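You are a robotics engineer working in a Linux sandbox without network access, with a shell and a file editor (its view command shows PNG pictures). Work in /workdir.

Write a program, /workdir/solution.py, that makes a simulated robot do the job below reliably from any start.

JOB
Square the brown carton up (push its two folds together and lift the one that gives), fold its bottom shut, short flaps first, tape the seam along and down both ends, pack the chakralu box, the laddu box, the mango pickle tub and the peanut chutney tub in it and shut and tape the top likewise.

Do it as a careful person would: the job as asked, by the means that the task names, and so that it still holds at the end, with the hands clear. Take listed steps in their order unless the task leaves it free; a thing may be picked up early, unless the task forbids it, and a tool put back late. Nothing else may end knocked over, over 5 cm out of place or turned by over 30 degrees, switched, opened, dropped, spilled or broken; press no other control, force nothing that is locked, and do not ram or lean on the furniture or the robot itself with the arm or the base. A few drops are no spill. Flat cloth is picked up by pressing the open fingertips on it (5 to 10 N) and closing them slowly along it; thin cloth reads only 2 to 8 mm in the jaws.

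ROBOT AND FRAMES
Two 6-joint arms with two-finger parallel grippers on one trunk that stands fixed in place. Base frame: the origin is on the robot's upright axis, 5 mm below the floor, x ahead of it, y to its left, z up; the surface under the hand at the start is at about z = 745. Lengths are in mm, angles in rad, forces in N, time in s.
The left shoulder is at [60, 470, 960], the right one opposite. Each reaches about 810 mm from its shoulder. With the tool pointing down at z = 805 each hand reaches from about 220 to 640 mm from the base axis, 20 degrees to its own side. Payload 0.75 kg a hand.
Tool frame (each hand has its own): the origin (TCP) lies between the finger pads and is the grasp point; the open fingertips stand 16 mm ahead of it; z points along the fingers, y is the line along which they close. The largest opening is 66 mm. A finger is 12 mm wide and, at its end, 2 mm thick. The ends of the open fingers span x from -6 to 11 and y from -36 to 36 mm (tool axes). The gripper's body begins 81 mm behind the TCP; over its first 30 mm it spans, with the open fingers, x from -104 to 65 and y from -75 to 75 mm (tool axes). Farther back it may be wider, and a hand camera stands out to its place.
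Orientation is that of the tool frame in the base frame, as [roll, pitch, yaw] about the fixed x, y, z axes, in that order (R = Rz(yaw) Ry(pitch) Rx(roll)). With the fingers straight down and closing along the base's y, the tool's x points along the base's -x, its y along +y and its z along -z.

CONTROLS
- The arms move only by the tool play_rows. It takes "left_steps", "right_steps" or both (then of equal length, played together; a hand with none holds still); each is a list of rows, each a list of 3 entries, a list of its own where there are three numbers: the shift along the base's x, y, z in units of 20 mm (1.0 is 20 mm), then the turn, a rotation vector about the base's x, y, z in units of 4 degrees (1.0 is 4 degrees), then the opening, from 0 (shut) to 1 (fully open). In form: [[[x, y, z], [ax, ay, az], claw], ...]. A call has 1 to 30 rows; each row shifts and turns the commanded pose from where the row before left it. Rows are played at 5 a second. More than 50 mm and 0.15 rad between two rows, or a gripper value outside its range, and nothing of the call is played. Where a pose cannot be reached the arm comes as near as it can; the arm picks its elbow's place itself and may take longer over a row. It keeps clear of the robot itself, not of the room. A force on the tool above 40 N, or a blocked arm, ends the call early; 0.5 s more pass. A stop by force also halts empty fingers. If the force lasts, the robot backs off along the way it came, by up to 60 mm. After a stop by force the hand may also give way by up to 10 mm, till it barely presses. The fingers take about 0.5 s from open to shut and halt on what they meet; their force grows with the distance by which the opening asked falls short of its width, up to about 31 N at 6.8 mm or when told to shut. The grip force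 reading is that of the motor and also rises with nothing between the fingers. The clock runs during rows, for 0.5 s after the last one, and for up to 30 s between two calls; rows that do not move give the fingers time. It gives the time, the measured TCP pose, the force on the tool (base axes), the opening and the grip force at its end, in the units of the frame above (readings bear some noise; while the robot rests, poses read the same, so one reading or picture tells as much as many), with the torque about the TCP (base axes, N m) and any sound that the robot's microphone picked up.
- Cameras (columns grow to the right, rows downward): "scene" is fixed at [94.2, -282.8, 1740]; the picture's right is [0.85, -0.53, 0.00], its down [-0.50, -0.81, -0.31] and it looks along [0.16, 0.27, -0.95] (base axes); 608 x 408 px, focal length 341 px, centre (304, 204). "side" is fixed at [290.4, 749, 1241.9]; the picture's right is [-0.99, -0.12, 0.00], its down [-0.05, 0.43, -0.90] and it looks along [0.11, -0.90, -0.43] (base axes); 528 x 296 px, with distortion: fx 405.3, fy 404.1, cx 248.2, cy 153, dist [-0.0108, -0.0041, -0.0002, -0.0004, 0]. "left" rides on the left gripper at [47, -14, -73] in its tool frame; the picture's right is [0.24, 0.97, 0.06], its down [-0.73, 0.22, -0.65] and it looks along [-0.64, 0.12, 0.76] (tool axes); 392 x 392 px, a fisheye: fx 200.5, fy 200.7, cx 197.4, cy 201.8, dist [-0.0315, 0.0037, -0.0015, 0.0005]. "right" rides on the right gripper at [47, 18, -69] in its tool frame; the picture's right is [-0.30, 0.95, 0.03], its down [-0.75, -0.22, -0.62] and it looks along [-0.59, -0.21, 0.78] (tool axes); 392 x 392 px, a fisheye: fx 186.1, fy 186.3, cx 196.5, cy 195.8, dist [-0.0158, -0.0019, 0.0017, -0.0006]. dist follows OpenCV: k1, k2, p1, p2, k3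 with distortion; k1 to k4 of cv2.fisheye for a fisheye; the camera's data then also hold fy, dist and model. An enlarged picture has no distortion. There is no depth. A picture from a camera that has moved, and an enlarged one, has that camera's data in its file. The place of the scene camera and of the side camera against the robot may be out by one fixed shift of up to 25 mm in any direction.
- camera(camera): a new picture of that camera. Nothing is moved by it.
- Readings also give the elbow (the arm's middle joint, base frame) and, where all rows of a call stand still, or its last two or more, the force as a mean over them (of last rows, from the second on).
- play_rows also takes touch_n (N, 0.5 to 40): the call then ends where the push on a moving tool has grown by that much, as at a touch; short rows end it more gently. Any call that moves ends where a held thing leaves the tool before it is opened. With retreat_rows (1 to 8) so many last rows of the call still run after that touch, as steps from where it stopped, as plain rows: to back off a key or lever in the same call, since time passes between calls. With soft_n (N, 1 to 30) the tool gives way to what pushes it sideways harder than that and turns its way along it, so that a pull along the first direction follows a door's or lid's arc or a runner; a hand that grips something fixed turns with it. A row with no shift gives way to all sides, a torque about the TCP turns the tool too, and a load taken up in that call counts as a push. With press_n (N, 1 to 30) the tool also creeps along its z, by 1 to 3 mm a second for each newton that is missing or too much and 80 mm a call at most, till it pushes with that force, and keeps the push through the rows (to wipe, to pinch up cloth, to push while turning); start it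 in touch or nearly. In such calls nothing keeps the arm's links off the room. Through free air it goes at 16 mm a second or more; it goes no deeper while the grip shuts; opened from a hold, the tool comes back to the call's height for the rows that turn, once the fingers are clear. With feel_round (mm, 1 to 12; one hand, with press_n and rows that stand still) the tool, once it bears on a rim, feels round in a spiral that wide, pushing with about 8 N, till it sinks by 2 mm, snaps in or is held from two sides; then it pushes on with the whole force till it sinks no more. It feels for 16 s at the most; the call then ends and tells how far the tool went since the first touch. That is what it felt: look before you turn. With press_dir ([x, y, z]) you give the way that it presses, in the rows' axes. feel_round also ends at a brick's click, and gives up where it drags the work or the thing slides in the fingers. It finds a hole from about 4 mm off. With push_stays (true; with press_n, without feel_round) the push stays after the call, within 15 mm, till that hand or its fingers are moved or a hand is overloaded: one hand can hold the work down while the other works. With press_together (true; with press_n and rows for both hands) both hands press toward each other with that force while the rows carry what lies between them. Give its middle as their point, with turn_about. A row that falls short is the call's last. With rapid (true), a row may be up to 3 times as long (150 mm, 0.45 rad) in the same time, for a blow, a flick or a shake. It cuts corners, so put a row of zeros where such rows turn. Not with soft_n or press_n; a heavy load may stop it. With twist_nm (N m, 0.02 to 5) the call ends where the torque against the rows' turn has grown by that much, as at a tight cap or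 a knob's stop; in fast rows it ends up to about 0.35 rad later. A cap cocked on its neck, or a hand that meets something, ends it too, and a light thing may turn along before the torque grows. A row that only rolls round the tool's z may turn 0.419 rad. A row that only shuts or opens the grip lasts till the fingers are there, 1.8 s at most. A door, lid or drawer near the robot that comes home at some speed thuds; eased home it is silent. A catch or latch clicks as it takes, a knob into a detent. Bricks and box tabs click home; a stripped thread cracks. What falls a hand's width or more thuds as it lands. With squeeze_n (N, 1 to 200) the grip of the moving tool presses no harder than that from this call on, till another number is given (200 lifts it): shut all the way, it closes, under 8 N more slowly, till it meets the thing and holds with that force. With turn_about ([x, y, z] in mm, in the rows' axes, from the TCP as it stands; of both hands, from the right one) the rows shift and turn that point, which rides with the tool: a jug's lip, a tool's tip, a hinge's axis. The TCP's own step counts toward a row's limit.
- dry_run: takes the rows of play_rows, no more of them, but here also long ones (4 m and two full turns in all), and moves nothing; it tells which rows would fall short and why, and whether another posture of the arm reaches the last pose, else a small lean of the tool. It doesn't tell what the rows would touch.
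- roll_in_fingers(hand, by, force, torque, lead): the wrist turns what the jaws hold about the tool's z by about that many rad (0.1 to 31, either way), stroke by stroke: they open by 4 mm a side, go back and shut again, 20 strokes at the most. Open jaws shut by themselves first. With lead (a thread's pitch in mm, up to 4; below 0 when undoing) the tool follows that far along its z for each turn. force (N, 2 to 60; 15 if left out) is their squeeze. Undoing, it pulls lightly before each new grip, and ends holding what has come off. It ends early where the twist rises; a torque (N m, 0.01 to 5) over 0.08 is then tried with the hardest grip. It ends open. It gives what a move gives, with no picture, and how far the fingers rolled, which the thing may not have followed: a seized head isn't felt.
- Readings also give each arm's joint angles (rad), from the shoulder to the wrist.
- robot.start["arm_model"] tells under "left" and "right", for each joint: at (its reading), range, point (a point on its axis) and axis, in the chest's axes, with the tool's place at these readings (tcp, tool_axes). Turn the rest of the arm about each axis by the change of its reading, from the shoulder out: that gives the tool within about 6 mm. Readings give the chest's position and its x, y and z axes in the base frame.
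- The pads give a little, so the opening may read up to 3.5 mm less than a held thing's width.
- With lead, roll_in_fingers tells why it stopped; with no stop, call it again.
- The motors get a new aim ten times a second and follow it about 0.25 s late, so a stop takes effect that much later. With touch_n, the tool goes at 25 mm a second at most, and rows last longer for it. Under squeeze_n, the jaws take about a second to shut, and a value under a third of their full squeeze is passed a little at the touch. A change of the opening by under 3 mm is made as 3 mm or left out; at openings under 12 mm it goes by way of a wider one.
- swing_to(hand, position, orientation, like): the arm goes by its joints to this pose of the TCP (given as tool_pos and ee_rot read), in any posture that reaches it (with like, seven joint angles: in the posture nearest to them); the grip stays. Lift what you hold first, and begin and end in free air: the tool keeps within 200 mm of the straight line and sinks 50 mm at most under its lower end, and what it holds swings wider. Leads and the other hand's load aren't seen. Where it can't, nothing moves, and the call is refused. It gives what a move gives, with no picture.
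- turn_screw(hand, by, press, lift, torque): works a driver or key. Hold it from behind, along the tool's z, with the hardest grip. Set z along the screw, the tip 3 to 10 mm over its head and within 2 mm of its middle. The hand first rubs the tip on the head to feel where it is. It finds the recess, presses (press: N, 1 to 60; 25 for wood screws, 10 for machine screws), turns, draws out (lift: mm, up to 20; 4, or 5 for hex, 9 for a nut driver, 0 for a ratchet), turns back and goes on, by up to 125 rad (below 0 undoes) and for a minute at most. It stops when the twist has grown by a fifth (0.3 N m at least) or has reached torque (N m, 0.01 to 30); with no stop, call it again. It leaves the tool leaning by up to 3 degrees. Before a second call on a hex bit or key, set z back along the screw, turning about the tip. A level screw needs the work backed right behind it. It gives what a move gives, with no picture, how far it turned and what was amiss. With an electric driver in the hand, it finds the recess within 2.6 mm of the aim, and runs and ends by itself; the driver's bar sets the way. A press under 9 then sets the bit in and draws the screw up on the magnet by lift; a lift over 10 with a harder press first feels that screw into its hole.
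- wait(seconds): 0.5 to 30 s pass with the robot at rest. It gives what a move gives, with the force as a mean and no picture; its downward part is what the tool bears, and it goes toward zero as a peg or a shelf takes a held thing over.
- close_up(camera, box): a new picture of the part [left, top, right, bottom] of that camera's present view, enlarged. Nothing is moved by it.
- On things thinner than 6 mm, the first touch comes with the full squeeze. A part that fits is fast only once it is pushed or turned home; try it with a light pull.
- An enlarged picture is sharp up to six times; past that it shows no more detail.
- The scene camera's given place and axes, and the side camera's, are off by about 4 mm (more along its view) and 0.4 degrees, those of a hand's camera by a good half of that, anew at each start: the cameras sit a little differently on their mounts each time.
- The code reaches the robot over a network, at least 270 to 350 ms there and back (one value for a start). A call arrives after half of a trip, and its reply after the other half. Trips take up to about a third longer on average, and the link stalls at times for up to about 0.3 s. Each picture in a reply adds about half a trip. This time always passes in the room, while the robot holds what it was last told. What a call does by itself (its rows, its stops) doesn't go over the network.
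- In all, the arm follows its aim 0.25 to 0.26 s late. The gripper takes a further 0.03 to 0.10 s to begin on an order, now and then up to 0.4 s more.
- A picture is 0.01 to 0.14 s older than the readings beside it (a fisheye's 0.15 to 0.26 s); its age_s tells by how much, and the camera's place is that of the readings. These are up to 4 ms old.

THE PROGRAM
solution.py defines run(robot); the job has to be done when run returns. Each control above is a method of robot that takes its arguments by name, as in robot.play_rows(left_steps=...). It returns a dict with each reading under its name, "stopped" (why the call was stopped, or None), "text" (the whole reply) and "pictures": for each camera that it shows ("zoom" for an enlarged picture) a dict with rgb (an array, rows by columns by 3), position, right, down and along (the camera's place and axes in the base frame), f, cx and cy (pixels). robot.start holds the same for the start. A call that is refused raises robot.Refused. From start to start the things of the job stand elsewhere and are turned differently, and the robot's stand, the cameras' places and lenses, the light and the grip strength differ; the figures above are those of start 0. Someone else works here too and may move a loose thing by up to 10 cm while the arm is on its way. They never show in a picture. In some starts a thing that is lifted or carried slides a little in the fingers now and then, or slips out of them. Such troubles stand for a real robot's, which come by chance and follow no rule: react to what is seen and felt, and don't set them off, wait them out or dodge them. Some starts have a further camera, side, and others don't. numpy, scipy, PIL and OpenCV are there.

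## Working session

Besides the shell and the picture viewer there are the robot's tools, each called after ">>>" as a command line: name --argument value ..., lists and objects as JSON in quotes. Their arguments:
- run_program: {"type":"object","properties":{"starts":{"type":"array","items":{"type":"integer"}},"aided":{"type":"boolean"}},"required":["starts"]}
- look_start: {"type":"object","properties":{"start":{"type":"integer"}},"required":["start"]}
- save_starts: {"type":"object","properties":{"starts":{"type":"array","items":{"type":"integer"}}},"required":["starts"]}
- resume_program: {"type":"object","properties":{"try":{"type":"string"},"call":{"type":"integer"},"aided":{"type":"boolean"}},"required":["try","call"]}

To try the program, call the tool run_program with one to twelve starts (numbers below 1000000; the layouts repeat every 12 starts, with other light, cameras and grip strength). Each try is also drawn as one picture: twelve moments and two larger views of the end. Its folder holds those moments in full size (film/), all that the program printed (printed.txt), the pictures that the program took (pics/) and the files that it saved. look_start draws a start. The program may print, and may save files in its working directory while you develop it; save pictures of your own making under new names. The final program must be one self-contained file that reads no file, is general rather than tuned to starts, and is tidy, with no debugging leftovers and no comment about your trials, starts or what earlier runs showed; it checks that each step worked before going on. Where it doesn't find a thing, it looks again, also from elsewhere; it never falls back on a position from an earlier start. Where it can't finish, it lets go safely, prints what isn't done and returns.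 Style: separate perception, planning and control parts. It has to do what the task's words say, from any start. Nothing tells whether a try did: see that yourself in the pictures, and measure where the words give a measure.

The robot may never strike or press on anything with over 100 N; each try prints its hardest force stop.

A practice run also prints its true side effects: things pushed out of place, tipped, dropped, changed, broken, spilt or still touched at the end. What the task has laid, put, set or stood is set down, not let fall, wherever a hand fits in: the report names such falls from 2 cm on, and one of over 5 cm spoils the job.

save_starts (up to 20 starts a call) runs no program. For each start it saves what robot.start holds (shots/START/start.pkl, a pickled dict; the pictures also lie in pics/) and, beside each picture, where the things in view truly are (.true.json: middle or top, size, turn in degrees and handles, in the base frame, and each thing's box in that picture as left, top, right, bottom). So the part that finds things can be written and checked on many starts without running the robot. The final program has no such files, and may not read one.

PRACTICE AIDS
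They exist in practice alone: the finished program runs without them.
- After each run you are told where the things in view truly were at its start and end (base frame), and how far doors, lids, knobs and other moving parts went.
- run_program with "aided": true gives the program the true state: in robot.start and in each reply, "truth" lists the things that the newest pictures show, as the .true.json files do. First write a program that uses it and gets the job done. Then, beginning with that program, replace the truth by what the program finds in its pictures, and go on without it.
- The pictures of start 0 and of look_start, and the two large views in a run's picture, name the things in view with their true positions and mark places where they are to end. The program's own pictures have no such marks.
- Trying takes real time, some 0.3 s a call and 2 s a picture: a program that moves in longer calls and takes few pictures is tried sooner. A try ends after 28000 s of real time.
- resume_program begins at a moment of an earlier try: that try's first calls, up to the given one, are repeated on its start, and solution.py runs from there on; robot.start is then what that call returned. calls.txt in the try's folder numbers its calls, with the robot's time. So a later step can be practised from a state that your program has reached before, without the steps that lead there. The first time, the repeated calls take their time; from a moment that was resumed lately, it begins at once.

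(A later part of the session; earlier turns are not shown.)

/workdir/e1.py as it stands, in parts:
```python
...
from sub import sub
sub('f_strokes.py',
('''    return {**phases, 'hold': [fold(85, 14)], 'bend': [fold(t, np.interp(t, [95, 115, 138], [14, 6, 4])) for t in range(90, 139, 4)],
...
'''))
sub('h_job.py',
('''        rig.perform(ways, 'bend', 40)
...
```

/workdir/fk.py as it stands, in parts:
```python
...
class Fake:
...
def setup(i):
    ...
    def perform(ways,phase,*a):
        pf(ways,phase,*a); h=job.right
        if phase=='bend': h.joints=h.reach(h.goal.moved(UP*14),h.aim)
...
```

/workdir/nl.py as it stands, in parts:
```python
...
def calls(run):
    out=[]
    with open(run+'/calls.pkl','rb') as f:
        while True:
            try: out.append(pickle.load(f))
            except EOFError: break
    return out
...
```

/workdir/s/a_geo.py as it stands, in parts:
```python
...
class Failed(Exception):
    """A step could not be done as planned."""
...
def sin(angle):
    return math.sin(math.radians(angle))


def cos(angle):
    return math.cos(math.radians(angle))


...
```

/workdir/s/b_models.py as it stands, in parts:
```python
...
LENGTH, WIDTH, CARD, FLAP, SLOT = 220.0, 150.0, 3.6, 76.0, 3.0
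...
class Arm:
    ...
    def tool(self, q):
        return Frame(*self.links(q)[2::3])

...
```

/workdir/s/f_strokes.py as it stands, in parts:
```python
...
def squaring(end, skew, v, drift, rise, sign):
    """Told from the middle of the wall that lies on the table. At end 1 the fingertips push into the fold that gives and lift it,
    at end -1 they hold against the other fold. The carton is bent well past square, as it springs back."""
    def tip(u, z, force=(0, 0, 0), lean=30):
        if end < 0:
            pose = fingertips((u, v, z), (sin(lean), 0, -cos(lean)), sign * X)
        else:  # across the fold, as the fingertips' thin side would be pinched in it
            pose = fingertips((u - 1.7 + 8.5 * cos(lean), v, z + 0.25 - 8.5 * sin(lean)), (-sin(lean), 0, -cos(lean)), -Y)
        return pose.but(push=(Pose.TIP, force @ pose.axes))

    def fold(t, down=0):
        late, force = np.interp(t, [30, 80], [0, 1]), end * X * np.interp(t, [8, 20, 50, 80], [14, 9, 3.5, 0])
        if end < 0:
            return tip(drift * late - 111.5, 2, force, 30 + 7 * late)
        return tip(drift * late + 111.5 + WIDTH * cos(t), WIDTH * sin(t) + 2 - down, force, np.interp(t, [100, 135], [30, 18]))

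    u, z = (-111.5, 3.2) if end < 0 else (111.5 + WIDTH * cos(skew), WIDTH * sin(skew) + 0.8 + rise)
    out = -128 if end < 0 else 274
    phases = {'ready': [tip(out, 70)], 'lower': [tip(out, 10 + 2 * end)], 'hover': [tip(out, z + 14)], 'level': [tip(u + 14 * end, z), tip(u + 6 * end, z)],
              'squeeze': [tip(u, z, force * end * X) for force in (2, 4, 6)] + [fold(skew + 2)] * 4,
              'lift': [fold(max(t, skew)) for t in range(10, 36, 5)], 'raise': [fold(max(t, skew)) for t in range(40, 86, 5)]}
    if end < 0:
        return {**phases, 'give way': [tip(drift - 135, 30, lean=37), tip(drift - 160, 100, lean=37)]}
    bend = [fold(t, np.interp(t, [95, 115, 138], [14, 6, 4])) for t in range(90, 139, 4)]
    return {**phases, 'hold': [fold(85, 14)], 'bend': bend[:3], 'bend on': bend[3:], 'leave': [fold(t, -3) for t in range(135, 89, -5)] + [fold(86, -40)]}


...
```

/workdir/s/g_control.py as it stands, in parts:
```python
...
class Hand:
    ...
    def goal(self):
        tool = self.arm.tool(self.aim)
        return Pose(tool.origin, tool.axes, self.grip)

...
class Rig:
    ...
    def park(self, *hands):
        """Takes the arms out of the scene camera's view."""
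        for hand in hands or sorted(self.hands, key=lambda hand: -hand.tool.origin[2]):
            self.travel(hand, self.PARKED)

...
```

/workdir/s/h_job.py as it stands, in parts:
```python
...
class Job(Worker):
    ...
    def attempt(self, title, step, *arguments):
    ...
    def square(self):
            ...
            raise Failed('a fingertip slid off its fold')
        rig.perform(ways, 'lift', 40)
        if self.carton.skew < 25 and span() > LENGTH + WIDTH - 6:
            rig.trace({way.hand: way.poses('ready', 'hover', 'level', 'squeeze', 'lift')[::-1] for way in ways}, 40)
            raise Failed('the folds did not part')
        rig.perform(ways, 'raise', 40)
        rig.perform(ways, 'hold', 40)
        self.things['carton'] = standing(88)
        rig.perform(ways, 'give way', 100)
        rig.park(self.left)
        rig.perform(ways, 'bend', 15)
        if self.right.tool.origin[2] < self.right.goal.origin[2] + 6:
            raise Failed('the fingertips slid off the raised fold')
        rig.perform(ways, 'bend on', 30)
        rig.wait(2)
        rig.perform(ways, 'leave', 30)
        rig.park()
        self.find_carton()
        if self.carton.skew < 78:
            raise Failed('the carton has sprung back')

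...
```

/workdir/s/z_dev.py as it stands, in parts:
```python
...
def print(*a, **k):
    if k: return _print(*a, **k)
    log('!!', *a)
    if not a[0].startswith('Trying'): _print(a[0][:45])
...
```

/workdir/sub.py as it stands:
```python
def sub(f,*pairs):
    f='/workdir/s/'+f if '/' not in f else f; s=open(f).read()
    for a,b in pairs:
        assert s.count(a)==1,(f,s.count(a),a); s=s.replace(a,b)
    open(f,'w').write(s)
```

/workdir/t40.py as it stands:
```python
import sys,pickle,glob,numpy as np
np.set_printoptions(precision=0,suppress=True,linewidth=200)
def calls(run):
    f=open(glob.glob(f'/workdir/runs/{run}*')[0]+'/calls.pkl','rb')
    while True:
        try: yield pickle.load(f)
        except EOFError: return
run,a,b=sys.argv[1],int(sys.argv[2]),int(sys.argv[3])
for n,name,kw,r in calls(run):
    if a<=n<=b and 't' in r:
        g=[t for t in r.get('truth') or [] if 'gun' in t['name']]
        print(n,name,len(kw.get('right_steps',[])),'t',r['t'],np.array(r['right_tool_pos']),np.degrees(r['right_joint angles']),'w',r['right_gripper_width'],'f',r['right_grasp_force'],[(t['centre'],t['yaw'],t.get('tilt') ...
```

View /workdir/v/m.png

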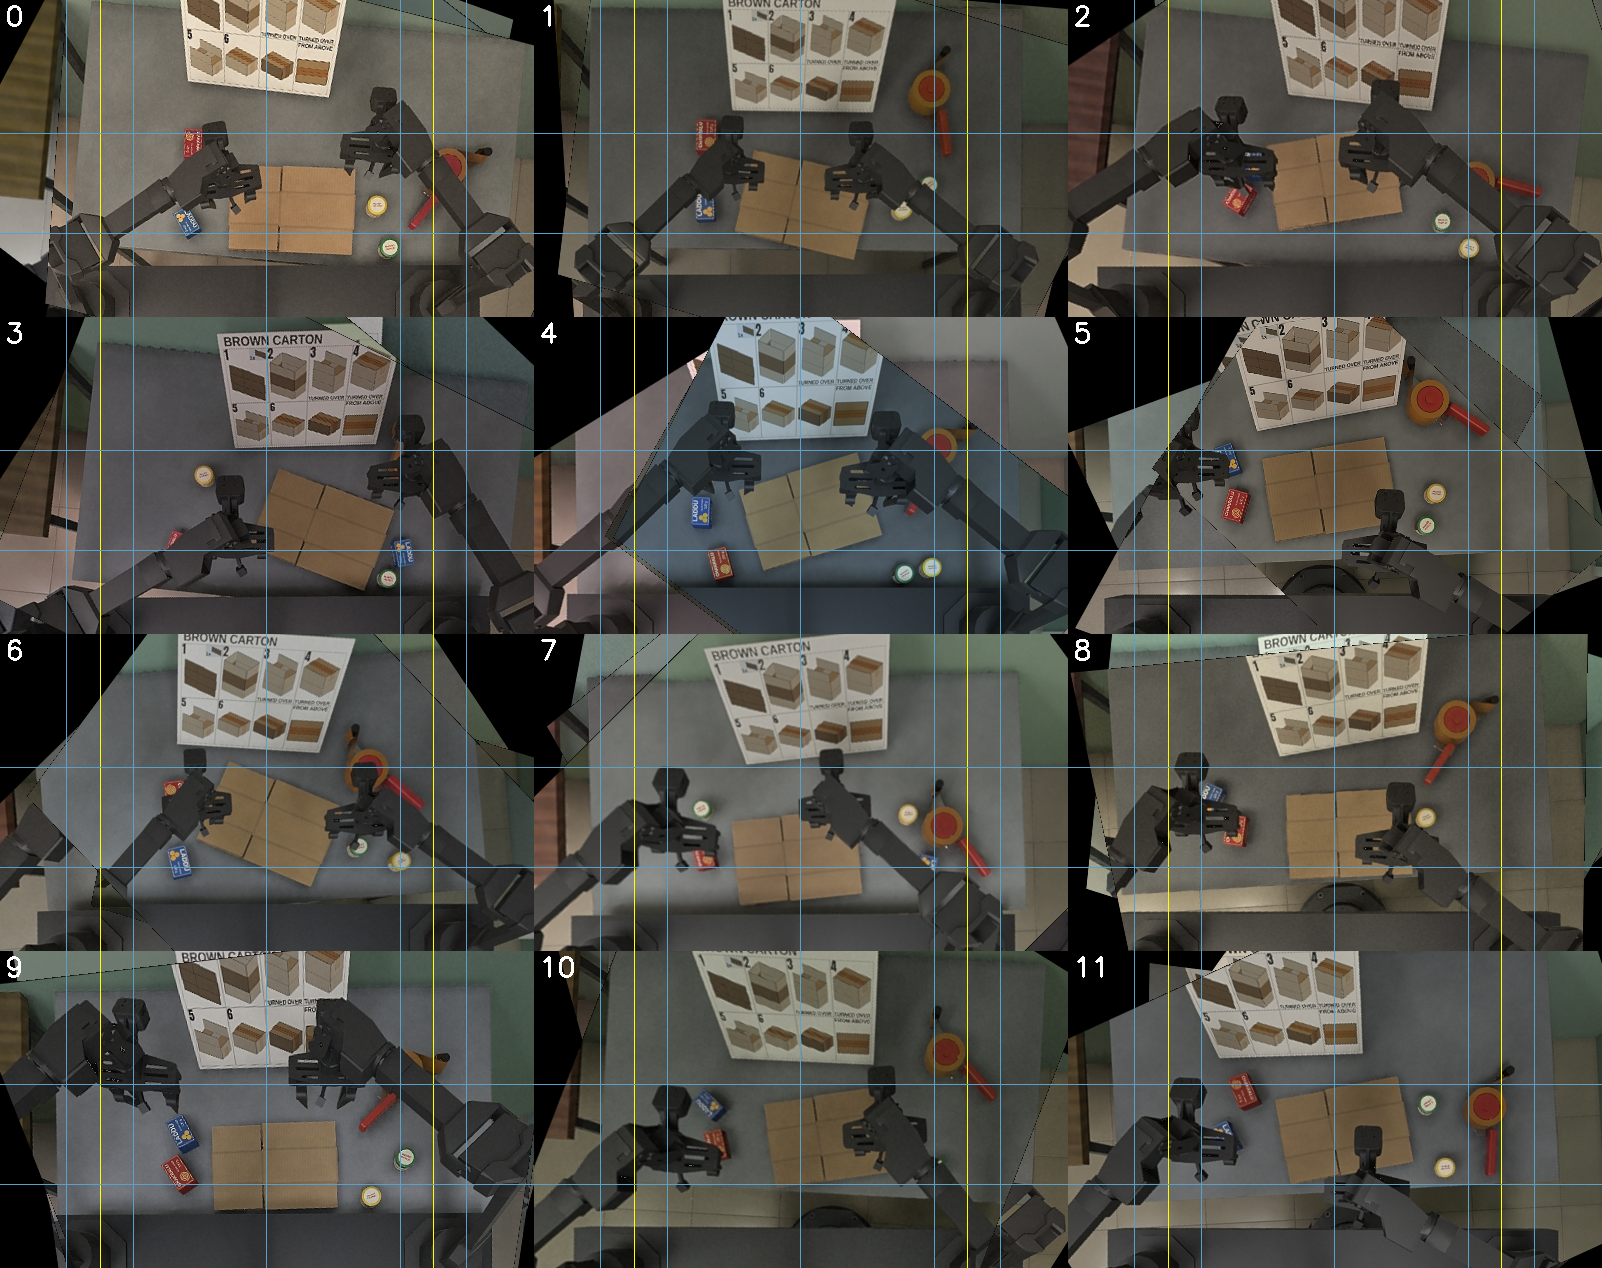

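```bash
cd /workdir && cat fk.py; cat fd2.sh; cat fd2.py 2>/dev/null | head -60
```

```text
# kinematic stand-in for the whole job: python3 fk.py [-v] LAYOUT...
from nl import *
V='-v' in sys.argv
_hem=Way.hemmed; SEEN=[]
def hem(w,g):
    _hem(w,g); w.why=getattr(w,'why',{})|{k.split()[0]:round(float(x)) for k,x in g.items() if x<8}; SEEN.append(w); del SEEN[:-300]
Way.hemmed=hem
_ch=Room.choose
def ch(room,*a,**k):
    SEEN.clear()
    try: return _ch(room,*a,**k)
    except Failed as e: raise NoRoom(str(e)+str([(w.why,round(w.ease,2)) for w in sorted(SEEN,key=lambda w:-w.gap)[:1]]))
Room.choose=ch
_br=Hand.braced; Hand.braced=lambda h,p,n:_br(h,p,n) if h.held else p
class Fake:
    class Refused(Exception): pass
    def __init__(s,i):
        s.start=pickle.load(open(f'/workdir/shots/{i}/start.pkl','rb')); s.r={k:v for k,v in s.start.items() if k!='pictures'}|dict(stopped=None,text=''); s.n=0; s.t=0
    def bind(s,job): s.job=job; s.h={h.name:h for h in job.rig.hands}; s.told={n:h.told for n,h in s.h.items()}; s.w={}
    def put(s,h,near=None):
        H=s.h[h]; old=np.delete(s.r[h+'_joint angles'],2); q=H.nominal.posture(s.told[h],old if near is None else near)
        if q is None or H.arm.margin(q)<0: print('   OUT OF REACH',h,s.told[h].origin); return
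        s.r[h+'_joint angles']=np.insert(q,2,0)
    def done(s,t):
        for h,H in s.h.items():
            if np.abs(np.delete(s.r[h+'_joint angles'],2)-H.aim).max()>0.2: print('   POSTURE',h)
            T=H.nominal.tool(H.aim); s.r.update({h+'_tool_pos':T.origin,h+'_ee_rot':Rotation.from_matrix(T.axes).as_euler('xyz'),h+'_joint angles':np.insert(H.aim,2,0)})
        s.n+=1; s.t+=t+0.35; return dict(s.r,heard='rip '*5)
    def play_rows(s,**kw):
        for h in s.h:
            for d,w,g in kw.get(h+'_steps',[]):
                n=len(kw[h+'_steps']); assert n<=30 and np.linalg.norm(d)<=2.5 and np.linalg.norm(w)*4<=8.59
                s.told[h]=Frame(s.told[h].origin+np.array(d)*20,from_rotvec(np.radians(w)*4)@s.told[h].axes); s.put(h)
                if g>0: s.w[h]=0
                elif 'squeeze_n' in kw: s.w[h]=21 if kw['squeeze_n']>100 else 53
                s.r[h+'_gripper_width']=max(66*g,s.w.get(h,0))
        return s.done(n/5+0.5)
    def swing_to(s,hand,position,orientation,like):
        s.told[hand]=Frame(position,Rotation.from_euler('xyz',orientation).as_matrix()); s.put(hand,np.delete(like,2)); return s.done(2)
    def wait(s,seconds): return s.done(seconds)
def world(i):
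    T=truths(i); c=flat_truth(T); table=c.solid().lowest(); W={'carton':c}
    ex=json.load(open('/workdir/extra.json')).get(str(i),{}); T=ex|T
    for n,g in {'tape gun':Gun(BASE.origin,BASE.axes),**GOODS}.items():
        t=T[n.replace('tape','red tape')]; W[n]=g.moved(t['centre'],t['yaw']).rested(table)
    t=T['carton leaflet']; l=Leaflet(t['centre'],rot(UP,t['yaw'])); W['leaflet']=l.moved(-l.axes[:,1]*81).rested(table)
    return W,table
def setup(i):
    r=Fake(i); job=Job(r); r.bind(job); W,table=world(i); E=job.eyes
    def find(name,*g):
        if name=='carton' and job.todo[0][0].startswith('find'): g=[W[name]]
        job.things[name]=g[0]; return True
    def locate(name,tries,reach,span,**k): job.things[name]=W[name] if reach>200 else tries[0][1]; return True
    E.find=find; E.locate=locate; E.overhead=E.around=E.from_hand=lambda *a:None; E.moved_things=lambda:[]; E.flap_angles=lambda *f:[80]*len(f); E.taped=lambda *a:True; E.held_gun=lambda h:h.held
    import nl; nl.calibrate=lambda c,s,shots:((c,np.zeros(6),list(shots)),np.ones((1,2)))
    job.rig.feel=lambda steps:job.rig.trace({h:[h.goal.moved(4.5*s)] for h,s in steps.items()},20)
    pf=job.rig.perform
    def perform(ways,phase,*a):
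        pf(ways,phase,*a); h=job.right
        if phase=='bend': h.joints=h.reach(h.goal.moved(UP*14),h.aim)
    job.rig.perform=perform
    job.TRIES=1
    return r,job
def short(n): return n.split()[0]
if __name__=='__main__':
  for i in [int(a) for a in sys.argv[1:] if a.isdigit()]:
    r,job=setup(i); t0=time.time(); print('== layout',i); ap=job.approach; sa=job.shift; bad=[]
    def approach(plan):
        t=time.time(); ways=ap(plan); m=min(w.merit for w in ways)
        if V or m<9 or time.time()-t>15: print('  ',job.todo[0][0],list(ways[0].phases)[1:3],*['%s %s ease %.2f'%(w.hand.name[0],w.why or '',w.ease) for w in ways],job.carton.origin[:2].round(),round(job.carton.yaw),job.carton.roll,'%.0fs'%(time.time()-t))
        return ways
    def shift(n,g):
        a=job.things[n]; sa(n,g); print('   shifted',n,a.origin[:2].round(),job.things[n].origin[:2].round(),round(job.things[n].yaw-a.yaw),'for',job.todo[0][0])
    job.approach=approach; job.shift=shift
    while job.todo and job.attempt(*job.todo[0]): job.todo.pop(0)
    print('FAILED' if job.todo else '','   calls',r.n,'robot time %.0f'%r.t,'cpu %.0f'%(time.time()-t0))
#!/bin/bash
(timeout 560 python3 fd2.py $@ 0 1 2 3 4 5 > /tmp/a.txt 2>&1 & timeout 560 python3 fd2.py $@ 6 7 8 9 10 11 > /tmp/b.txt 2>&1; wait); cat /tmp/a.txt /tmp/b.txt | cut -c1-200 | sed 's/np.float64//g' | head -50
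# fd2.py END SEED COUNT LAYOUT..: stand-in; the gun slips and lands at random; does the job recover?
from fk import *
end,seed,count=sys.argv[1],int(sys.argv[2]),int(sys.argv[3])
for i in [int(a) for a in sys.argv[4:] if a.isdigit()]:
    r,job=setup(i); rng=np.random.default_rng(seed*100+i)
    while job.todo[0][0]!='tape the '+end: assert job.attempt(*job.todo[0]); job.todo.pop(0)
    lt=job.lay_tape
    def slip(): r.w['right']=0; job.right.width=0; raise Failed('slip')
    job.lay_tape=slip
    try: job.tape()
    except Failed: job.withdraw()
    job.lay_tape=lt; S=dict(job.things); place=job.gun_place; mv=job.move; M=[]
    def move(n,p):
        mv(n,p); b=job.things[n]; M.append('%s(%d %d %d)'%(n[:4],*b.origin[:2],b.yaw))
    job.move=move
    for k in range(count):
        while True:
            rest=rng.choice([1,1,1,1,2,3,0]); g=place.but(origin=vec(rng.uniform(430,640),rng.uniform(-620,-280),0),axes=rot(UP,rng.uniform(-180,180))@Gun.RESTS[rest]).rested(job.room.table)
            if min(t.solid().distance(g.rim()).min() for n,t in S.items() if n!='tape gun')>3: break
        job.things.clear(); job.things.update(S); job.things['tape gun']=g; job.gun_place=place; M.clear(); t0=time.time(); err=''; job.load=job.right.held=None; job.outcomes=[]
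        for h in job.rig.hands: h.aim=h.joints=Rig.PARKED; h.told=r.told[h.name]=h.nominal.tool(h.aim); r.done(0)
        try:
            st='flat'; job.with_room(job.lay_gun_flat); st='tape'; job.tape()
            if end=='top': st='tidy'; job.tidy()
        except Failed as e: err=st+' '+str(e).replace('the right hand has no room or reach for','NR')
        if err or V: print(i,'rest',rest,g.origin[:2].round().astype(int),round(g.yaw),*M,'%.0fs'%(time.time()-t0),err[:100],flush=True)
```

```bash
cd /workdir && cat > t43.py <<'E'
from nl import *
for run in sorted(glob.glob('runs/103_start*')):
    out=[]; C=calls(run); on=False
    for n,name,kw,r in C:
        if 't' not in r: continue
        g=[t for t in r.get('truth') or [] if 'gun' in t['name']]
        held=15<r['right_gripper_width']<26 and r['right_grasp_force']>15
        if held and g and g[0].get('tilt',0)>60 and (kw.get('right_steps') or kw.get('hand')=='right'):
            if not on: out.append([])
            on=True; out[-1].append((n,name,np.array(g[0]['centre']),np.degrees(np.delete(r['right_joint angles'],2)).round()))
        elif not held: on=False
    for o in out:
        c=np.array([x[2] for x in o]); print(run[-2:],o[0][0],'lift',c[0].astype(int),o[0][3].astype(int),'swings',sum(x[1]=='swing_to' for x in o),'min y',c[:,1].min(),'max z',c[:,2].max(),'min x',c[:,0].min())
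E
python3 t43.py
```

```text
72 324 lift [ 417 -506  879] [ 33  17 138  96 -82  46] swings 2 min y -507.0 max z 1150.0 min x 253.0
72 690 lift [ 419 -504  878] [ 33  18 139  96 -82  47] swings 2 min y -573.0 max z 1077.0 min x 260.0
73 351 lift [ 640 -429  900] [ -18   49   75 -105  -87  -16] swings 2 min y -429.0 max z 1141.0 min x 255.0
73 717 lift [ 647 -427  901] [ -17   51   71 -106  -88  -14] swings 2 min y -529.0 max z 1067.0 min x 266.0
74 314 lift [ 484 -481  870] [-26  18 140 128  62 -93] swings 0 min y -508.0 max z 1150.0 min x 263.0
74 673 lift [ 434 -464  874] [-28  14 150 127  68 -98] swings 0 min y -465.0 max z 1073.0 min x 273.0
75 317 lift [ 564 -480  902] [ -27   36  102 -103  -84  -29] swings 2 min y -520.0 max z 1140.0 min x 245.0
76 331 lift [ 431 -440  872] [ 28  12 156  53 -70  63] swings 2 min y -475.0 max z 1147.0 min x 261.0
76 718 lift [ 434 -440  870] [ 28  13 155  53 -71  63] swings 2 min y -474.0 max z 1068.0 min x 275.0
78 362 lift [ 562 -327  909] [ -10   38   95 -101  -87  -25] swings 2 min y -515.0 max z 1153.0 min x 251.0
78 737 lift [ 565 -326  910] [-10  38  96 -99 -86 -26] swings 2 min y -515.0 max z 1075.0 min x 264.0
79 332 lift [ 427 -492  906] [ -42   21  135 -101  -83  -48] swings 2 min y -499.0 max z 1146.0 min x 254.0
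79 723 lift [ 435 -482  904] [ -41   21  134 -100  -83  -47] swings 2 min y -509.0 max z 1064.0 min x 268.0
80 346 lift [ 596 -479  863] [ 17  32 114  66 -58  41] swings 2 min y -596.0 max z 1140.0 min x 249.0
80 716 lift [ 620 -441  866] [ 26  50  75 101 -84  19] swings 2 min y -595.0 max z 1064.0 min x 264.0
81 340 lift [ 570 -474  902] [  20   27  121 -131   58   83] swings 0 min y -639.0 max z 1144.0 min x 245.0
81 690 lift [ 569 -472  899] [  20   27  121 -131   57   82] swings 0 min y -587.0 max z 1066.0 min x 264.0
82 336 lift [ 634 -516  903] [ -29   44   84 -100  -88  -19] swings 2 min y -650.0 max z 1145.0 min x 265.0
82 683 lift [ 637 -515  902] [-28  44  85 -98 -86 -19] swings 2 min y -657.0 max z 1071.0 min x 272.0
83 348 lift [ 492 -450  911] [ -28   33  108 -112  -91  -37] swings 2 min y -521.0 max z 1151.0 min x 241.0
83 726 lift [ 505 -443  908] [ -26   33  106 -111  -89  -35] swings 2 min y -521.0 max z 1076.0 min x 259.0
```

```bash
cd /workdir; cat runs/103_start79/printed.txt | head; python3 - <<'E'
from nl import *
for n,name,kw,r in calls('runs/103_start79'):
    g=[t for t in r.get('truth') or [] if 'gun' in t['name']]
    if n>779 and g: print(n,name,g[0]); break
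for n,name,kw,r in calls('runs/103_start79'):
    if n==780: print(r['text'][:1500])
E
sed -n '/^#72[0-9]/p;/^#73[0-5]/p' runs/103_start79/log.txt | cut -c1-200 | head -30; python3 t40.py 103_start79 722 729 | cut -c1-220
```

```text
Not done: put the tape gun back.
t: 2203.7
left_tool_pos: [186.0, 539.8, 1002.4]
left_ee_rot: [3.136, 0.171, -2.622]
left_ft_force: [3.1, -0.8, 0.1]
left_moment: [0.06, 0.02, 0.02]
left_gripper_width: 0.0
left_grasp_force: 24.7
left_joint angles: [-0.494, -0.866, 0.0, 2.438, -0.009, 1.398, 0.026]
left_elbow: [-107.1, 380.0, 1200.1]
right_tool_pos: [400.3, -501.2, 921.6]
right_ee_rot: [-1.761, 0.295, -0.712]
right_ft_force: [-1.6, 2.6, 1.4]
right_moment: [-0.15, 0.12, -0.14]
right_gripper_width: 0.0
right_grasp_force: 22.2
right_joint angles: [-0.703, 0.326, 0.0, 2.344, -1.695, -1.429, -0.796]
right_elbow: [177.0, -569.0, 1225.1]
right joints allow a turn about the tool's z of: [3.84, -2.269]
chest position: [-0.0, 0.1, 959.9]
chest axes: [[1.0, 0.0, 0.0], [0.0, 1.0, 0.0], [0.0, 0.0, 1.0]]
heard: thud
stopped in row 24 (right hand): the held thing left the tool; the commanded pose is now the measured one
#723      lift r [ 1.   0.8 -0.7] F16 w22
#733  at ['right end', 'first half', 'second half'] r  0.34 l  0.16
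#734      hold l [14.1 -4.1 46.2] F25 w33 | c [ 408. -179.  791.] -52 0 tip 0 sk 90 [90, 90, 90, 90]
#735   see carton [ 407.7 -178.9  792.9] -51.8 roll 0 skew 90 | err [-0.8  0.1  2. ] 0.1 roll 0 tip 0 skew 90 [[90, 90, 90, 90], [90, -1, 90, 90]] [96, 129] r25
722 play_rows 14 t 2030.4 [ 391. -495.  835.] [ -31.   19.    0.  129. -120.  -59.  -71.] w 21.8 f 33.7 [([425.0, -461.0, 829.0], 19.0, 44, [[341.0, -502.0, 839.0]])]
723 play_rows 14 t 2034.0 [ 392. -500.  911.] [ -41.   21.    0.  134. -100.  -83.  -47.] w 21.8 f 32.7 [([435.0, -482.0, 904.0], 4.0, 89, [[342.0, -489.0, 923.0]])]
724 play_rows 18 t 2038.7 [ 565. -480. 1017.] [ -9.   4.   0. 121. -59. -23. -10.] w 21.8 f 33.1 [([602.0, -499.0, 1001.0], -45.0, 87, [[540.0, -438.0, 1041.0]])]
725 play_rows 17 t 2043.0 [ 617. -478. 1051.] [ -1.   8.   0. 107. -15.  -3. -39.] w 21.8 f 33.5 [([645.0, -505.0, 1034.0], -59.0, 89, [[601.0, -433.0, 1080.0]])]
726 swing_to 0 t 2044.2 [ 610. -482. 1033.] [ -1.   8.   0. 107. -13.   3. -42.] w 21.8 f 32.9 [([636.0, -509.0, 1015.0], -64.0, 84, [[598.0, -437.0, 1063.0]])]
727 play_rows 17 t 2048.7 [ 616. -460. 1016.] [ -4.  12.   0. 101.  48.  18. -89.] w 21.8 f 32.7 [([638.0, -479.0, 980.0], -62.0, 86, [[608.0, -428.0, 1054.0]])]
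728 play_rows 17 t 2052.9 [ 614. -426.  907.] [-15.  42.   0.  81.  75.  71. -62.] w 21.8 f 32.9 [([595.0, -396.0, 856.0], 131.0, 90, [[633.0, -441.0, 930.0]])]
729 play_rows 0 t 2057.9 [ 614. -426.  907.] [-15.  42.   0.  81.  75.  71. -62.] w 21.8 f 32.7 [([595.0, -396.0, 856.0], 131.0, 90, [[633.0, -441.0, 930.0]])]
```

```bash
cd /workdir && sed -n '/^class Thing/,/^class Good/p' s/b_models.py | head -130
```

```text
class Thing(Frame):
    """Something on the table. Its shape is the part that has its colour; its grain is the size of that part's details.
    A search has to try turns of it in steps, over its period, and also paler shades, as a sheen or blurred print washes a colour out."""
    colour, shade, grain, step, period, spread = None, 1.0, 5.0, 5, 360, (6, 6, 4)
    RESTS, SHADES = [np.eye(3)], (1.0, 0.5)

    def shape(self):
        raise NotImplementedError

    def solid(self):
        return self.shape()

    def is_told_by(self, marks):
        """Whether these marks of its outline are enough to tell how it lies."""
        return True

    def rested(self, table):
        return self.moved(UP * (table - self.solid().lowest()))

    def restings(self, table):
        """The ways in which it may come to rest where it is, the likeliest first."""
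        rests = sorted(self.RESTS, key=lambda rest: -rest[2] @ self.axes[2])
        return [self.but(axes=rot(UP, self.yaw) @ rest).rested(table) for rest in rests]

    @property
    def lies_flat(self):
        return self.axes[2, 2] > 0.9

    def rim(self):
        """Points along its edges."""
        solid = self.solid()
        return solid.at(solid.marks(20))

    def shadings(self):
        return [self.but(shade=shade) for shade in self.SHADES]

    def turnings(self, span):
        count = round(min(span, self.period / 2) / self.step)
        return [self.moved(0, k * self.step) for k in range(-count, count + 1)]

    def varied(self, values):
        """The thing as a fit may change it, by as many values as its spread has."""
        return self.moved((*values[:2], 0), values[2])


class Carton(Thing):
    """Four walls with a flap at each end of each. Its x runs along the long walls, its z towards flaps[0].
    The skew is the angle between the walls; a flap's angle is 0 in line with its wall and 90 when shut."""
    colour, grain, step, period, spread = 'brown', 6.0, 4, 180, (8, 8, 3, 1.5)
    FLAT, SHADES = 2.0, (1.0,)

    def __init__(self, origin, axes, skew):
        super().__init__(origin, axes)
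        self.skew, self.flaps = skew, np.zeros((2, 4))

    def shape(self):
        """What is seen through the standing carton lies in its brown shadow, and counts as part of it."""
        walls = self.solid()
        floor = block((*self.origin[:2], walls.lowest() + 1), (LENGTH / 2 + 1, WIDTH / 2 + 1, 0.5), self.yaw)
        return walls if self.roll else Boxes([*walls, *floor])

    def solid(self):
        a, b = LENGTH * X, WIDTH * vec(cos(self.skew), sin(self.skew), 0)
        walls, flaps = [], ([], [])
        for k, (middle, edge) in enumerate(((-b, a), (a, b), (b, -a), (-a, -b))):
            size, hinge = (WIDTH, SHORT_HINGE) if k % 2 else (LENGTH, LONG_HINGE)
            along = edge / size
            out = vec(along[1], -along[0], 0)
            middle = (middle + out * CARD) / 2
            walls.append((middle, np.array([along, UP, out]).T, (size / 2, hinge, CARD / 2)))
            for end, up in enumerate((UP, -UP)):
                s, c = sin(self.flaps[end, k]), cos(self.flaps[end, k])
                axes = np.array([along, up * c - out * s, up * s + out * c]).T
                flaps[end].append((middle + hinge * up + axes[:, 1] * FLAP / 2, axes, (size / 2 - SLOT, FLAP / 2, CARD / 2)))
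        return Boxes(flaps[0] + walls + flaps[1]).placed(self)

    @property
    def roll(self):
        """The turn about its length: 0 with flaps[0] on top, 90 with them towards the robot."""
        return round(math.degrees(math.atan2(self.axes[2, 1], self.axes[2, 2])))

    def varied(self, values):
        return super().varied(values).but(skew=self.skew + values[3] * (self.skew > self.FLAT)).rested(self.solid().lowest())

    def encloses(self, thing):
        return isinstance(thing, Good) and not self.roll and (np.abs(self.local(thing.origin)[:2]) < (END, SIDE)).all()

    def flipped(self):
        """The same carton, told from its other end."""
        return self.but(axes=self.axes @ rot(X, 180), skew=180 - self.skew, flaps=self.flaps[::-1][:, [FAR, RIGHT, NEAR, LEFT]])

    def folded(self, which, angles):
        flaps = self.flaps.copy()
        flaps[0, which] = angles
        return self.but(flaps=flaps)


class Good(Thing):
```

```bash
cd /workdir && sed -n '/== square/,/^#203/p' runs/103_start77/log.txt | cut -c1-190 | tail -32; for s in 72 73 74 75 76 78 79 80 81 82 83; do echo -n "$s "; grep -E " (hold|give way|bend|bend on) " runs/103_start$s/log.txt | head -4 | grep -v "give way" | sed -E 's/^#[0-9]+ +//; s/l \[[^]]*\] F[0-9]+ w[0-9]+//; s/\| c \[[^]]*\]//; s/\[[-0-9, ]*\]$//; s/ 90 tip//; s/ +/ /g' | tr '\n' '|'; echo; done
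```

```text
#132  at ['over', 'reach', 'lift'] l  0.35
#134   see chakralu [427.3 283.4 759.3] -15.8 | err [-0.7  1.4  1.3] 0.2 tilt 0 [93, 93] r20
#135      over l [ 0.5 -1.8 -1.2] F6 w66
#138   see chakralu [427.5 283.4 759.2] -15.7 | err [-0.5  1.4  1.2] 0.3 tilt 0 [92, 92] r20
#139      reach l [-0.7  0.4  1.1] F6 w66
#142      lift l [ 0.1  0.3 -0.2] F8 w54
#143      carry l [0.3 2.  0.9] F4 w54
#146      leave l [-2.1  3.1 -1.5] F8 w66
#148   see chakralu [431.6 375.8 759.2] -15.8 | err [1.6 2.8 1.2] 0.2 tilt 0 [62, 62] r40
#152  at ['lower', 'hover', 'level'] l  0.35 r {'peanut': 5} 0.22
#153      lower l [-0.5 -1.5 -2.1] F9 w0 r [ 0.4 -1.6 -1.8] F11 w0 | c [479.   9. 744.] -81 90 tip -0 sk 2 [0, 0, 0, 0]
#160      feel l [ 1.6 -1.6 -5.6] F23 r [ 1.6  2.1 -3.5] F21
#161      hover l [ 0.6 -1.9 -2. ] F12 w0 r [-0.8 -0.7  1.1] F13 w0 | c [479.   9. 744.] -81 90 tip -0 sk 2 [0, 0, 0, 0]
#162      level l [-0.1 -0.7 -0.6] F10 w0 r [-1.7 -0.1 -0.4] F11 w0 | c [479.   9. 744.] -81 90 tip -0 sk 2 [0, 0, 0, 0]
#174      feel l [ 3.4 -9.2 -0.6] F19 r [0.8 8.5 0.2] F9
#175      squeeze l [3.9 5.2 4.2] F24 w0 r [2.  3.  5.8] F24 w0 | c [481.   4. 753.] -81 90 tip -1 sk 8 [0, 0, 0, 0]
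#176      lift l [3.6 4.2 0. ] F17 w0 r [-2.9  1.6  8.7] F8 w0 | c [481.  14. 790.] -80 90 tip -1 sk 40 [0, 0, 0, 0]
#177      raise l [-2.3  3.4 -1.5] F18 w0 r [ 3.7 -0.2  0.7] F13 w0 | c [480.  14. 817.] -80 90 tip -0 sk 84 [0, 0, 0, 0]
#178      hold r [-2.7  1.6 15.1] F20 w0 | c [480.  18. 818.] -79 90 tip -1 sk 87 [0, 0, 0, 0]
#179      give way l [0.3 1.2 0.7] F13 w0 | c [480.  18. 817.] -79 90 tip -0 sk 86 [0, 0, 0, 0]
#181      bend r [-5.2  1.2 13.8] F15 w0 | c [477.  36. 815.] -79 90 tip 0 sk 100 [0, 0, 0, 0]
#182      bend on r [ 1.7 -2.4 -0.1] F21 w0 | c [468. 176. 797.] -97 90 tip 0 sk 47 [0, 0, 0, 0]
#185      leave r [ 1.4 -1.8  0.5] F7 w0 | c [469. 176. 797.] -97 90 tip 0 sk 47 [-1, 0, 0, 0]
#187   see carton NOT FOUND [29, 199] r40
#188   see carton NOT FOUND [127, 184] r150
#194   see carton [469.5 177.6 797.8] -97.2 roll 90 skew 47 [147, 152] r260
#195   see carton [469.6 177.8 798.1] -97.2 roll 90 skew 47 [165, 173] r40
#195 !! Trying to square the carton up: the carton has sprung back.
#200   see carton [469.6 177.8 798.1] -97.2 roll 90 skew 47 [166, 174] r40
#201    moved_things ['laddu box']
#202   see laddu box NOT FOUND [17, 60] r40
#203   see laddu [581.3 355.1 758.2] -7.0 | err [2.3 3.1 1.2] 0.0 tilt 0 [64, 64] r150
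72 hold r [-4.5 2.7 15.5] F31 w0 -92 -0 sk 87 |bend r [-6.3 3. 13.9] F15 w0 -92 0 sk 100 |bend on r [-2.4 2.9 7.5] F14 w0 -93 0 sk 135 |
73 hold r [-5.2 1.8 15.2] F24 w0 -103 -0 sk 86 |bend r [-6.8 1.7 13.9] F13 w0 -103 0 sk 100 |bend on r [-3. 4. 11.] F18 w0 -103 0 sk 135 |
74 hold r [-2. 3.8 15.4] F21 w0 -81 -0 sk 86 |bend r [-3.7 3.9 14. ] F14 w0 -81 0 sk 100 |bend on r [ 1.5 4.1 10.7] F21 w0 -81 0 sk 135 |
75 hold r [-5. 0.6 15.9] F24 w0 -111 0 sk 88 |bend r [-6.9 1. 13.6] F16 w0 -111 -0 sk 102 |bend on r [-2.3 2.5 12.1] F17 w0 -111 -0 sk 135 |
76 hold r [-1.8 3.9 15.4] F24 w0 -72 0 sk 86 |bend r [-4. 4. 14.3] F16 w0 -72 -0 sk 100 |bend on r [0. 3. 7.7] F19 w0 -73 -0 sk 135 |
78 hold r [-5.1 -2. 15.3] F18 w0 -112 -0 sk 87 |bend r [-5.3 -2. 13.9] F13 w0 -112 -0 sk 99 |bend on r [-2.4 -2. 9.8] F18 w0 -112 -0 sk 135 |
79 hold r [-3.3 2.7 15.2] F24 w0 -84 -0 sk 86 |bend r [-4.7 2.5 14.2] F15 w0 -83 -0 sk 99 |bend on r [0.8 1.8 8.5] F18 w0 -83 -0 sk 135 |
80 hold r [-2.3 3.4 15.3] F19 w0 -87 -0 sk 86 |bend r [-4.2 3.5 13.8] F14 w0 -87 0 sk 100 |bend on r [-2. 3.2 11.4] F19 w0 -87 0 sk 135 |
81 hold r [-3.6 2.5 15.5] F25 w0 -88 0 sk 87 |bend r [-5.9 2.5 14. ] F14 w0 -87 0 sk 100 |bend on r [-2.6 2.8 9.9] F18 w0 -87 0 sk 135 |
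82 hold r [-2.5 2.2 14.8] F23 w0 -81 -1 sk 86 |bend r [-6.7 1.8 13.8] F17 w0 -81 -0 sk 100 |bend on r [0.6 1.6 4.9] F14 w0 -81 -0 sk 135 |
83 hold r [-1.9 2.8 15.2] F18 w0 -79 -1 sk 86 |bend r [-4.6 2.9 14.6] F15 w0 -78 0 sk 99 |bend on r [0.5 3.8 8.7] F21 w0 -78 0 sk 135 |
```

```bash
cd /workdir && grep -n "^LENGTH\|^CARD\|^END\|HINGE =\|^WIDTH\|TIP" s/a_geo.py s/b_models.py | head; python3 - <<'E'
import sys; sys.path.insert(0,'/workdir')
from sub import sub
sub('f_strokes.py',
('''    at end -1 they hold against the other fold. The carton is bent well past square, as it springs back."""''',
 '''    at end -1 they hold against the other fold. Then they step up on the upper wall, one hand after the other,
    and bend the carton well past square, as it springs back."""'''),
('''force, np.interp(t, [100, 135], [30, 18]))

''','''force)

    def top(t, down):
        return tip(drift + 15 + 70 * end + WIDTH * cos(t), WIDTH * sin(t) + 2 * CARD - down, lean=8)

'''),
('''        return {**phases, 'give way': [tip(drift - 135, 30, lean=37), tip(drift - 160, 100, lean=37)]}
    bend = [fold(t, np.interp(t, [95, 115, 138], [14, 6, 4])) for t in range(90, 139, 4)]
    return {**phases, 'hold': [fold(85, 14)], 'bend': bend[:3], 'bend on': bend[3:], 'leave': [fold(t, -3) for t in range(135, 89, -5)] + [fold(86, -40)]}
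''','''        step = [tip(drift - 135, 30, lean=37), tip(drift - 145, 175, lean=25), top(85, -25)]
        return {**phases, 'step up': step, 'lean on': [top(85, 14)], 'bend': [top(t, 14) for t in (90, 96, 102)], 'bend on': [top(102, -40)]}
    return {**phases, 'hold': [fold(85, 14)], 'bend': [fold(90, 13), fold(96, 11), fold(102, 8), fold(102, -15), top(102, -12), top(102, 10)],
            'bend on': [top(t, np.interp(t, [102, 120], [10, 6])) for t in range(108, 139, 6)],
            'leave': [top(t, -2) for t in range(135, 89, -5)] + [top(86, -40)]}
'''))
sub('h_job.py',
('''        rig.perform(ways, 'give way', 100)
        rig.park(self.left)
        rig.perform(ways, 'bend', 15)
        if self.right.tool.origin[2] < self.right.goal.origin[2] + 6:
            raise Failed('the fingertips slid off the raised fold')
''','''        rig.perform(ways, 'step up', 100)
        rig.perform(ways, 'lean on', 30)
        if self.left.tool.origin[2] < self.left.goal.origin[2] + 3:
            raise Failed('the fingertips slid off the raised fold')
        rig.perform(ways, 'bend', 25)
'''))
E
sed -i "s/if phase=='bend': h.joints=h.reach(h.goal.moved(UP\*14),h.aim)/h=job.left\n        if phase=='lean on': h.joints=h.reach(h.goal.moved(UP*14),h.aim)\n        if phase in('lean on','bend','bend on') and V: print('    arms',phase,job.room.gauge(h)(h.aim[None])[0,0].round())/" fk.py
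cat > t44.py <<'E'
from fk import *
import fk; fk.V=True
for i in [int(a) for a in sys.argv[1:]]:
    r,job=setup(i); ap=job.approach; print('layout',i)
    def approach(plan):
        ways=ap(plan); print('  ',list(ways[0].phases)[1:3],*['%s %s ease %.2f'%(w.hand.name[0],w.why or '',w.ease) for w in ways]); return ways
    job.approach=approach
    for k in range(3): assert job.attempt(*job.todo[0]); job.todo.pop(0)
E
(python3 t44.py 0 1 2 3 4 5 > /tmp/a.txt 2>&1 & python3 t44.py 6 7 8 9 10 11 > /tmp/b.txt 2>&1; wait); cat /tmp/a.txt /tmp/b.txt | grep -v "'over'" | tr -d '\n' | sed 's/layout/\nlayout/g; s/  */ /g'
```

```text
s/b_models.py:3:LENGTH, WIDTH, CARD, FLAP, SLOT = 220.0, 150.0, 3.6, 76.0, 3.0
s/b_models.py:4:LONG_HINGE, SHORT_HINGE = 50.5, 46.5
s/b_models.py:5:END, SIDE = LENGTH / 2 + CARD, WIDTH / 2 + CARD
s/b_models.py:12:    TIP = vec(2.5, 0, 16)

layout 0 ['lower', 'hover'] l {'laddu': 7} ease 0.18 r ease 0.35 arms lean on 69.0 arms bend -3.0 arms bend on -28.0
layout 1 ['lower', 'hover'] l ease 0.35 r ease 0.17 arms lean on 69.0 arms bend -3.0 arms bend on -28.0
layout 2 ['lower', 'hover'] l ease 0.35 r ease 0.15 arms lean on 69.0 arms bend -3.0 arms bend on -28.0
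layout 3Trying to square the carton up: the right hand has no room or reach for squaring[].Traceback (most recent call last): File "/workdir/t44.py", line 8, in <module> for k in range(3): assert job.attempt(*job.todo[0]); job.todo.pop(0) ~~~~~~~~~~~^^^^^^^^^^^^^^AssertionError
layout 6Trying to square the carton up: the right hand has no room or reach for squaring[].Traceback (most recent call last): File "/workdir/t44.py", line 8, in <module> for k in range(3): assert job.attempt(*job.todo[0]); job.todo.pop(0) ~~~~~~~~~~~^^^^^^^^^^^^^^AssertionError
```

```bash
cd /workdir && python3 - <<'E'
import sys; sys.path.insert(0,'/workdir')
from sub import sub
sub('f_strokes.py',
('''at end -1 they hold against the other fold. Then they step up on the upper wall, one hand after the other,
    and bend the carton well past square, as it springs back."""''',
 '''at end -1 they hold against the other fold, then step up on the upper wall and bend the carton well past square, as it springs back."""'''),
('''tip(drift + 15 + 70 * end + WIDTH * cos(t), WIDTH * sin(t) + 2 * CARD - down, lean=8)''','''tip(drift + 22 + WIDTH * cos(t), WIDTH * sin(t) + 2 * CARD - down, lean=13)'''),
('''        return {**phases, 'step up': step, 'lean on': [top(85, 14)], 'bend': [top(t, 14) for t in (90, 96, 102)], 'bend on': [top(102, -40)]}
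    return {**phases, 'hold': [fold(85, 14)], 'bend': [fold(90, 13), fold(96, 11), fold(102, 8), fold(102, -15), top(102, -12), top(102, 10)],
            'bend on': [top(t, np.interp(t, [102, 120], [10, 6])) for t in range(108, 139, 6)],
            'leave': [top(t, -2) for t in range(135, 89, -5)] + [top(86, -40)]}
''','''        bend = [top(t, np.interp(t, [102, 120], [14, 7])) for t in range(90, 139, 6)]
        return {**phases, 'step up': step, 'lean on': [top(85, 14)], 'bend': bend, 'leave': [top(t, -1) for t in range(135, 89, -5)] + [top(86, -40)]}
    return {**phases, 'hold': [fold(85, 14)], 'bend': [fold(90, 13), fold(96, 11), fold(102, 8), fold(98, -20), fold(80, -45)]}
'''))
E
sed -i "s/phase in('lean on','bend','bend on') and V/phase in('step up','lean on') and V/" fk.py
(python3 t44.py 0 1 2 3 4 5 > /tmp/a.txt 2>&1 & python3 t44.py 6 7 8 9 10 11 > /tmp/b.txt 2>&1; wait); cat /tmp/a.txt /tmp/b.txt | grep -v "'over'" | tr -d '\n' | sed 's/layout/\nlayout/g; s/  */ /g' | cut -c1-200; sed -n '/^class Arm/,$p' s/b_models.py | head -60
```

```text
layout 0 ['lower', 'hover'] l ease 0.17 r ease 0.35 arms step up -6.0 arms lean on 10.0Traceback (most recent call last): File "/workdir/s/h_job.py", line 426, in square rig.perform(ways, 'bend on', 3
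layout 6 ['lower', 'hover'] l ease 0.12 r ease 0.23 arms step up -6.0 arms lean on 10.0Traceback (most recent call last): File "/workdir/s/h_job.py", line 426, in square rig.perform(ways, 'bend on', 3
class Arm:
    """The kinematics of one arm, whose joints and base may stand a little off what is read."""
    UPPER, CRANK, FORE, HAND, STRENGTH = 305.9, 0.1965, 300.0, 200.0, 10.7
    LOW = vec(-3.054, -1.815, 0.035, -3.054, -1.832, -3.054)
    HIGH = vec(3.054, 1.221, 3.106, 3.054, 2.199, 3.054)

    def __init__(self, side, offsets=(0,) * 6, shift=(0, 0, 0), tilt=(0, 0)):
        self.side, self.offsets = side, np.radians(offsets)
        self.shoulder, self.base = vec(60, 470 * side, 959.8) + shift, from_rotvec(np.radians([*tilt, 0]))
        self.signs = vec(-side, 1, 1, -side, 1, -side)

    @staticmethod
    def turns(axis, angles):
        """Rotations about y (axis 1) or z (axis 2), as many as there are angles."""
        i, j = (axis + 1) % 3, (axis + 2) % 3
        turns = np.zeros(np.shape(angles) + (3, 3))
        turns[..., axis, axis] = 1
        turns[..., i, i] = turns[..., j, j] = np.cos(angles)
        turns[..., j, i] = np.sin(angles)
        turns[..., i, j] = -turns[..., j, i]
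        return turns

    def links(self, q):
        """For one posture or many: the elbow's, wrist's and tool's places, and the axes after joints 1, 4 and 6."""
        a = ((q + self.offsets) * self.signs).T
        waist = self.base @ self.turns(2, a[0])
        elbow = self.shoulder + (waist @ self.turns(1, a[1] + self.CRANK))[..., 2] * self.UPPER
        fore = waist @ self.turns(1, a[1] + a[2]) @ self.turns(2, a[3])
        wrist = elbow + fore[..., 2] * self.FORE
        tool = fore @ self.turns(1, a[4]) @ self.turns(2, a[5])
        return elbow, wrist, wrist + tool[..., 2] * self.HAND, waist, fore, tool

    def tool(self, q):
        return Frame(*self.links(q)[2::3])

    def torques(self, q, point, force):
        """The torque (N m) about each joint of a force that acts at a point."""
        elbow, wrist, _, waist, fore, tool = self.links(q)
        pivots = np.array([self.shoulder, self.shoulder, elbow, wrist, wrist, wrist])
        axes = np.array([waist[:, 2], waist[:, 1], waist[:, 1], fore[:, 2], fore[:, 1], tool[:, 2]])
        return (np.cross(point - pivots, force / 1000) * axes).sum(1) * self.signs

    def masses(self, elbow, wrist, tool):
        """The weights and centres of upper arm, forearm and hand."""
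        return [(7.85, (self.shoulder + 2 * elbow) / 3), (6.87, (elbow + wrist) / 2), (8.83, wrist + tool @ vec(-12, 0, 90))]

    def own_torques(self, q):
        """The torque (N m) of the arm's own weight about each joint."""
        elbow, wrist, _, _, _, tool = self.links(q)
        masses = zip(self.masses(elbow, wrist, tool), (2, 3, 6))
        return sum(self.torques(q, centre, -UP * weight) * (np.arange(6) < joints) for (weight, centre), joints in masses)

    def reserve(self, q, held):
        """For each of many postures, the torque (N m) that the shoulder has to spare when it lifts the arm and what it holds."""
        elbow, wrist, place, waist, _, tool = self.links(np.atleast_2d(q))
        masses = self.masses(elbow, wrist, tool) + ([(held.WEIGHT, place + tool @ held.point(held.MASS))] if held else [])
        return self.STRENGTH - sum(weight / 1000 * ((centre - self.shoulder) * waist[..., 0]).sum(1) for weight, centre in masses)

    def postures(self, tool):
        """The joint angles that put the tool there, with the wrist bent either way."""
```

```bash
cd /workdir && python3 - <<'E'
import sys; sys.path.insert(0,'/workdir')
from sub import sub
sub('f_strokes.py',
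('''tip(drift - 145, 175, lean=25), top(85, -25)]''','''tip(drift - 145, 178, lean=25), tip(drift + 5, 178, lean=13)]'''),
("""'lean on': [top(85, 14)], 'bend': bend, 'leave': [top(t, -1) for t in range(135, 89, -5)] + [top(86, -40)]}""",
 """'lean on': [top(85, -5), top(85, 14)], 'bend': bend,
                'leave': [top(t, -1) for t in range(135, 89, -5)] + [top(86, -40)]}"""))
sub('h_job.py',("        rig.perform(ways, 'bend on', 30)\n",""))
E
sed -i "s/phase in('step up','lean on') and V/phase in('step up','lean on','bend','leave') and 'bend' in ways[0].phases and V/" fk.py
(python3 t44.py 0 1 2 3 4 5 > /tmp/a.txt 2>&1 & python3 t44.py 6 7 8 9 10 11 > /tmp/b.txt 2>&1; wait); cat /tmp/a.txt /tmp/b.txt | grep -v "'over'" | tr -d '\n' | sed 's/layout/\nlayout/g; s/  */ /g' | cut -c1-200
```

```text
layout 0 ['lower', 'hover'] l ease 0.17 r ease 0.35 arms step up 24.0 arms lean on 10.0 arms bend 168.0 arms leave 24.0
layout 1 ['lower', 'hover'] l ease 0.15 r ease 0.34 arms step up 24.0 arms lean on 10.0 arms bend 168.0 arms leave 24.0
layout 2 ['lower', 'hover'] l ease 0.30 r ease 0.35 arms step up 24.0 arms lean on 10.0 arms bend 168.0 arms leave 24.0
layout 3Trying to square the carton up: the right hand has no room or reach for squaring[({'stand': -18, 'laddu': -3, 'mango': -16}, np.float64(0.21))].Traceback (most recent call last): File "/workdi
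layout 6 ['lower', 'hover'] l ease 0.12 r ease 0.23 arms step up 24.0 arms lean on 10.0 arms bend 168.0 arms leave 24.0
layout 7 ['lower', 'hover'] l ease 0.35 r ease 0.35 arms step up 24.0 arms lean on 10.0 arms bend 168.0 arms leave 24.0
layout 8 ['lower', 'hover'] l {'chakralu': 7} ease 0.18 r ease 0.35 arms step up 24.0 arms lean on 10.0 arms bend 168.0 arms leave 24.0
layout 9 ['lower', 'hover'] l ease 0.35 r ease 0.35 arms step up 24.0 arms lean on 10.0 arms bend 168.0 arms leave 24.0
layout 10 ['lower', 'hover'] l ease 0.19 r ease 0.35 arms step up 24.0 arms lean on 10.0 arms bend 168.0 arms leave 24.0
layout 11 ['lower', 'hover'] l ease 0.30 r ease 0.35 arms step up 24.0 arms lean on 10.0 arms bend 168.0 arms leave 24.0
```

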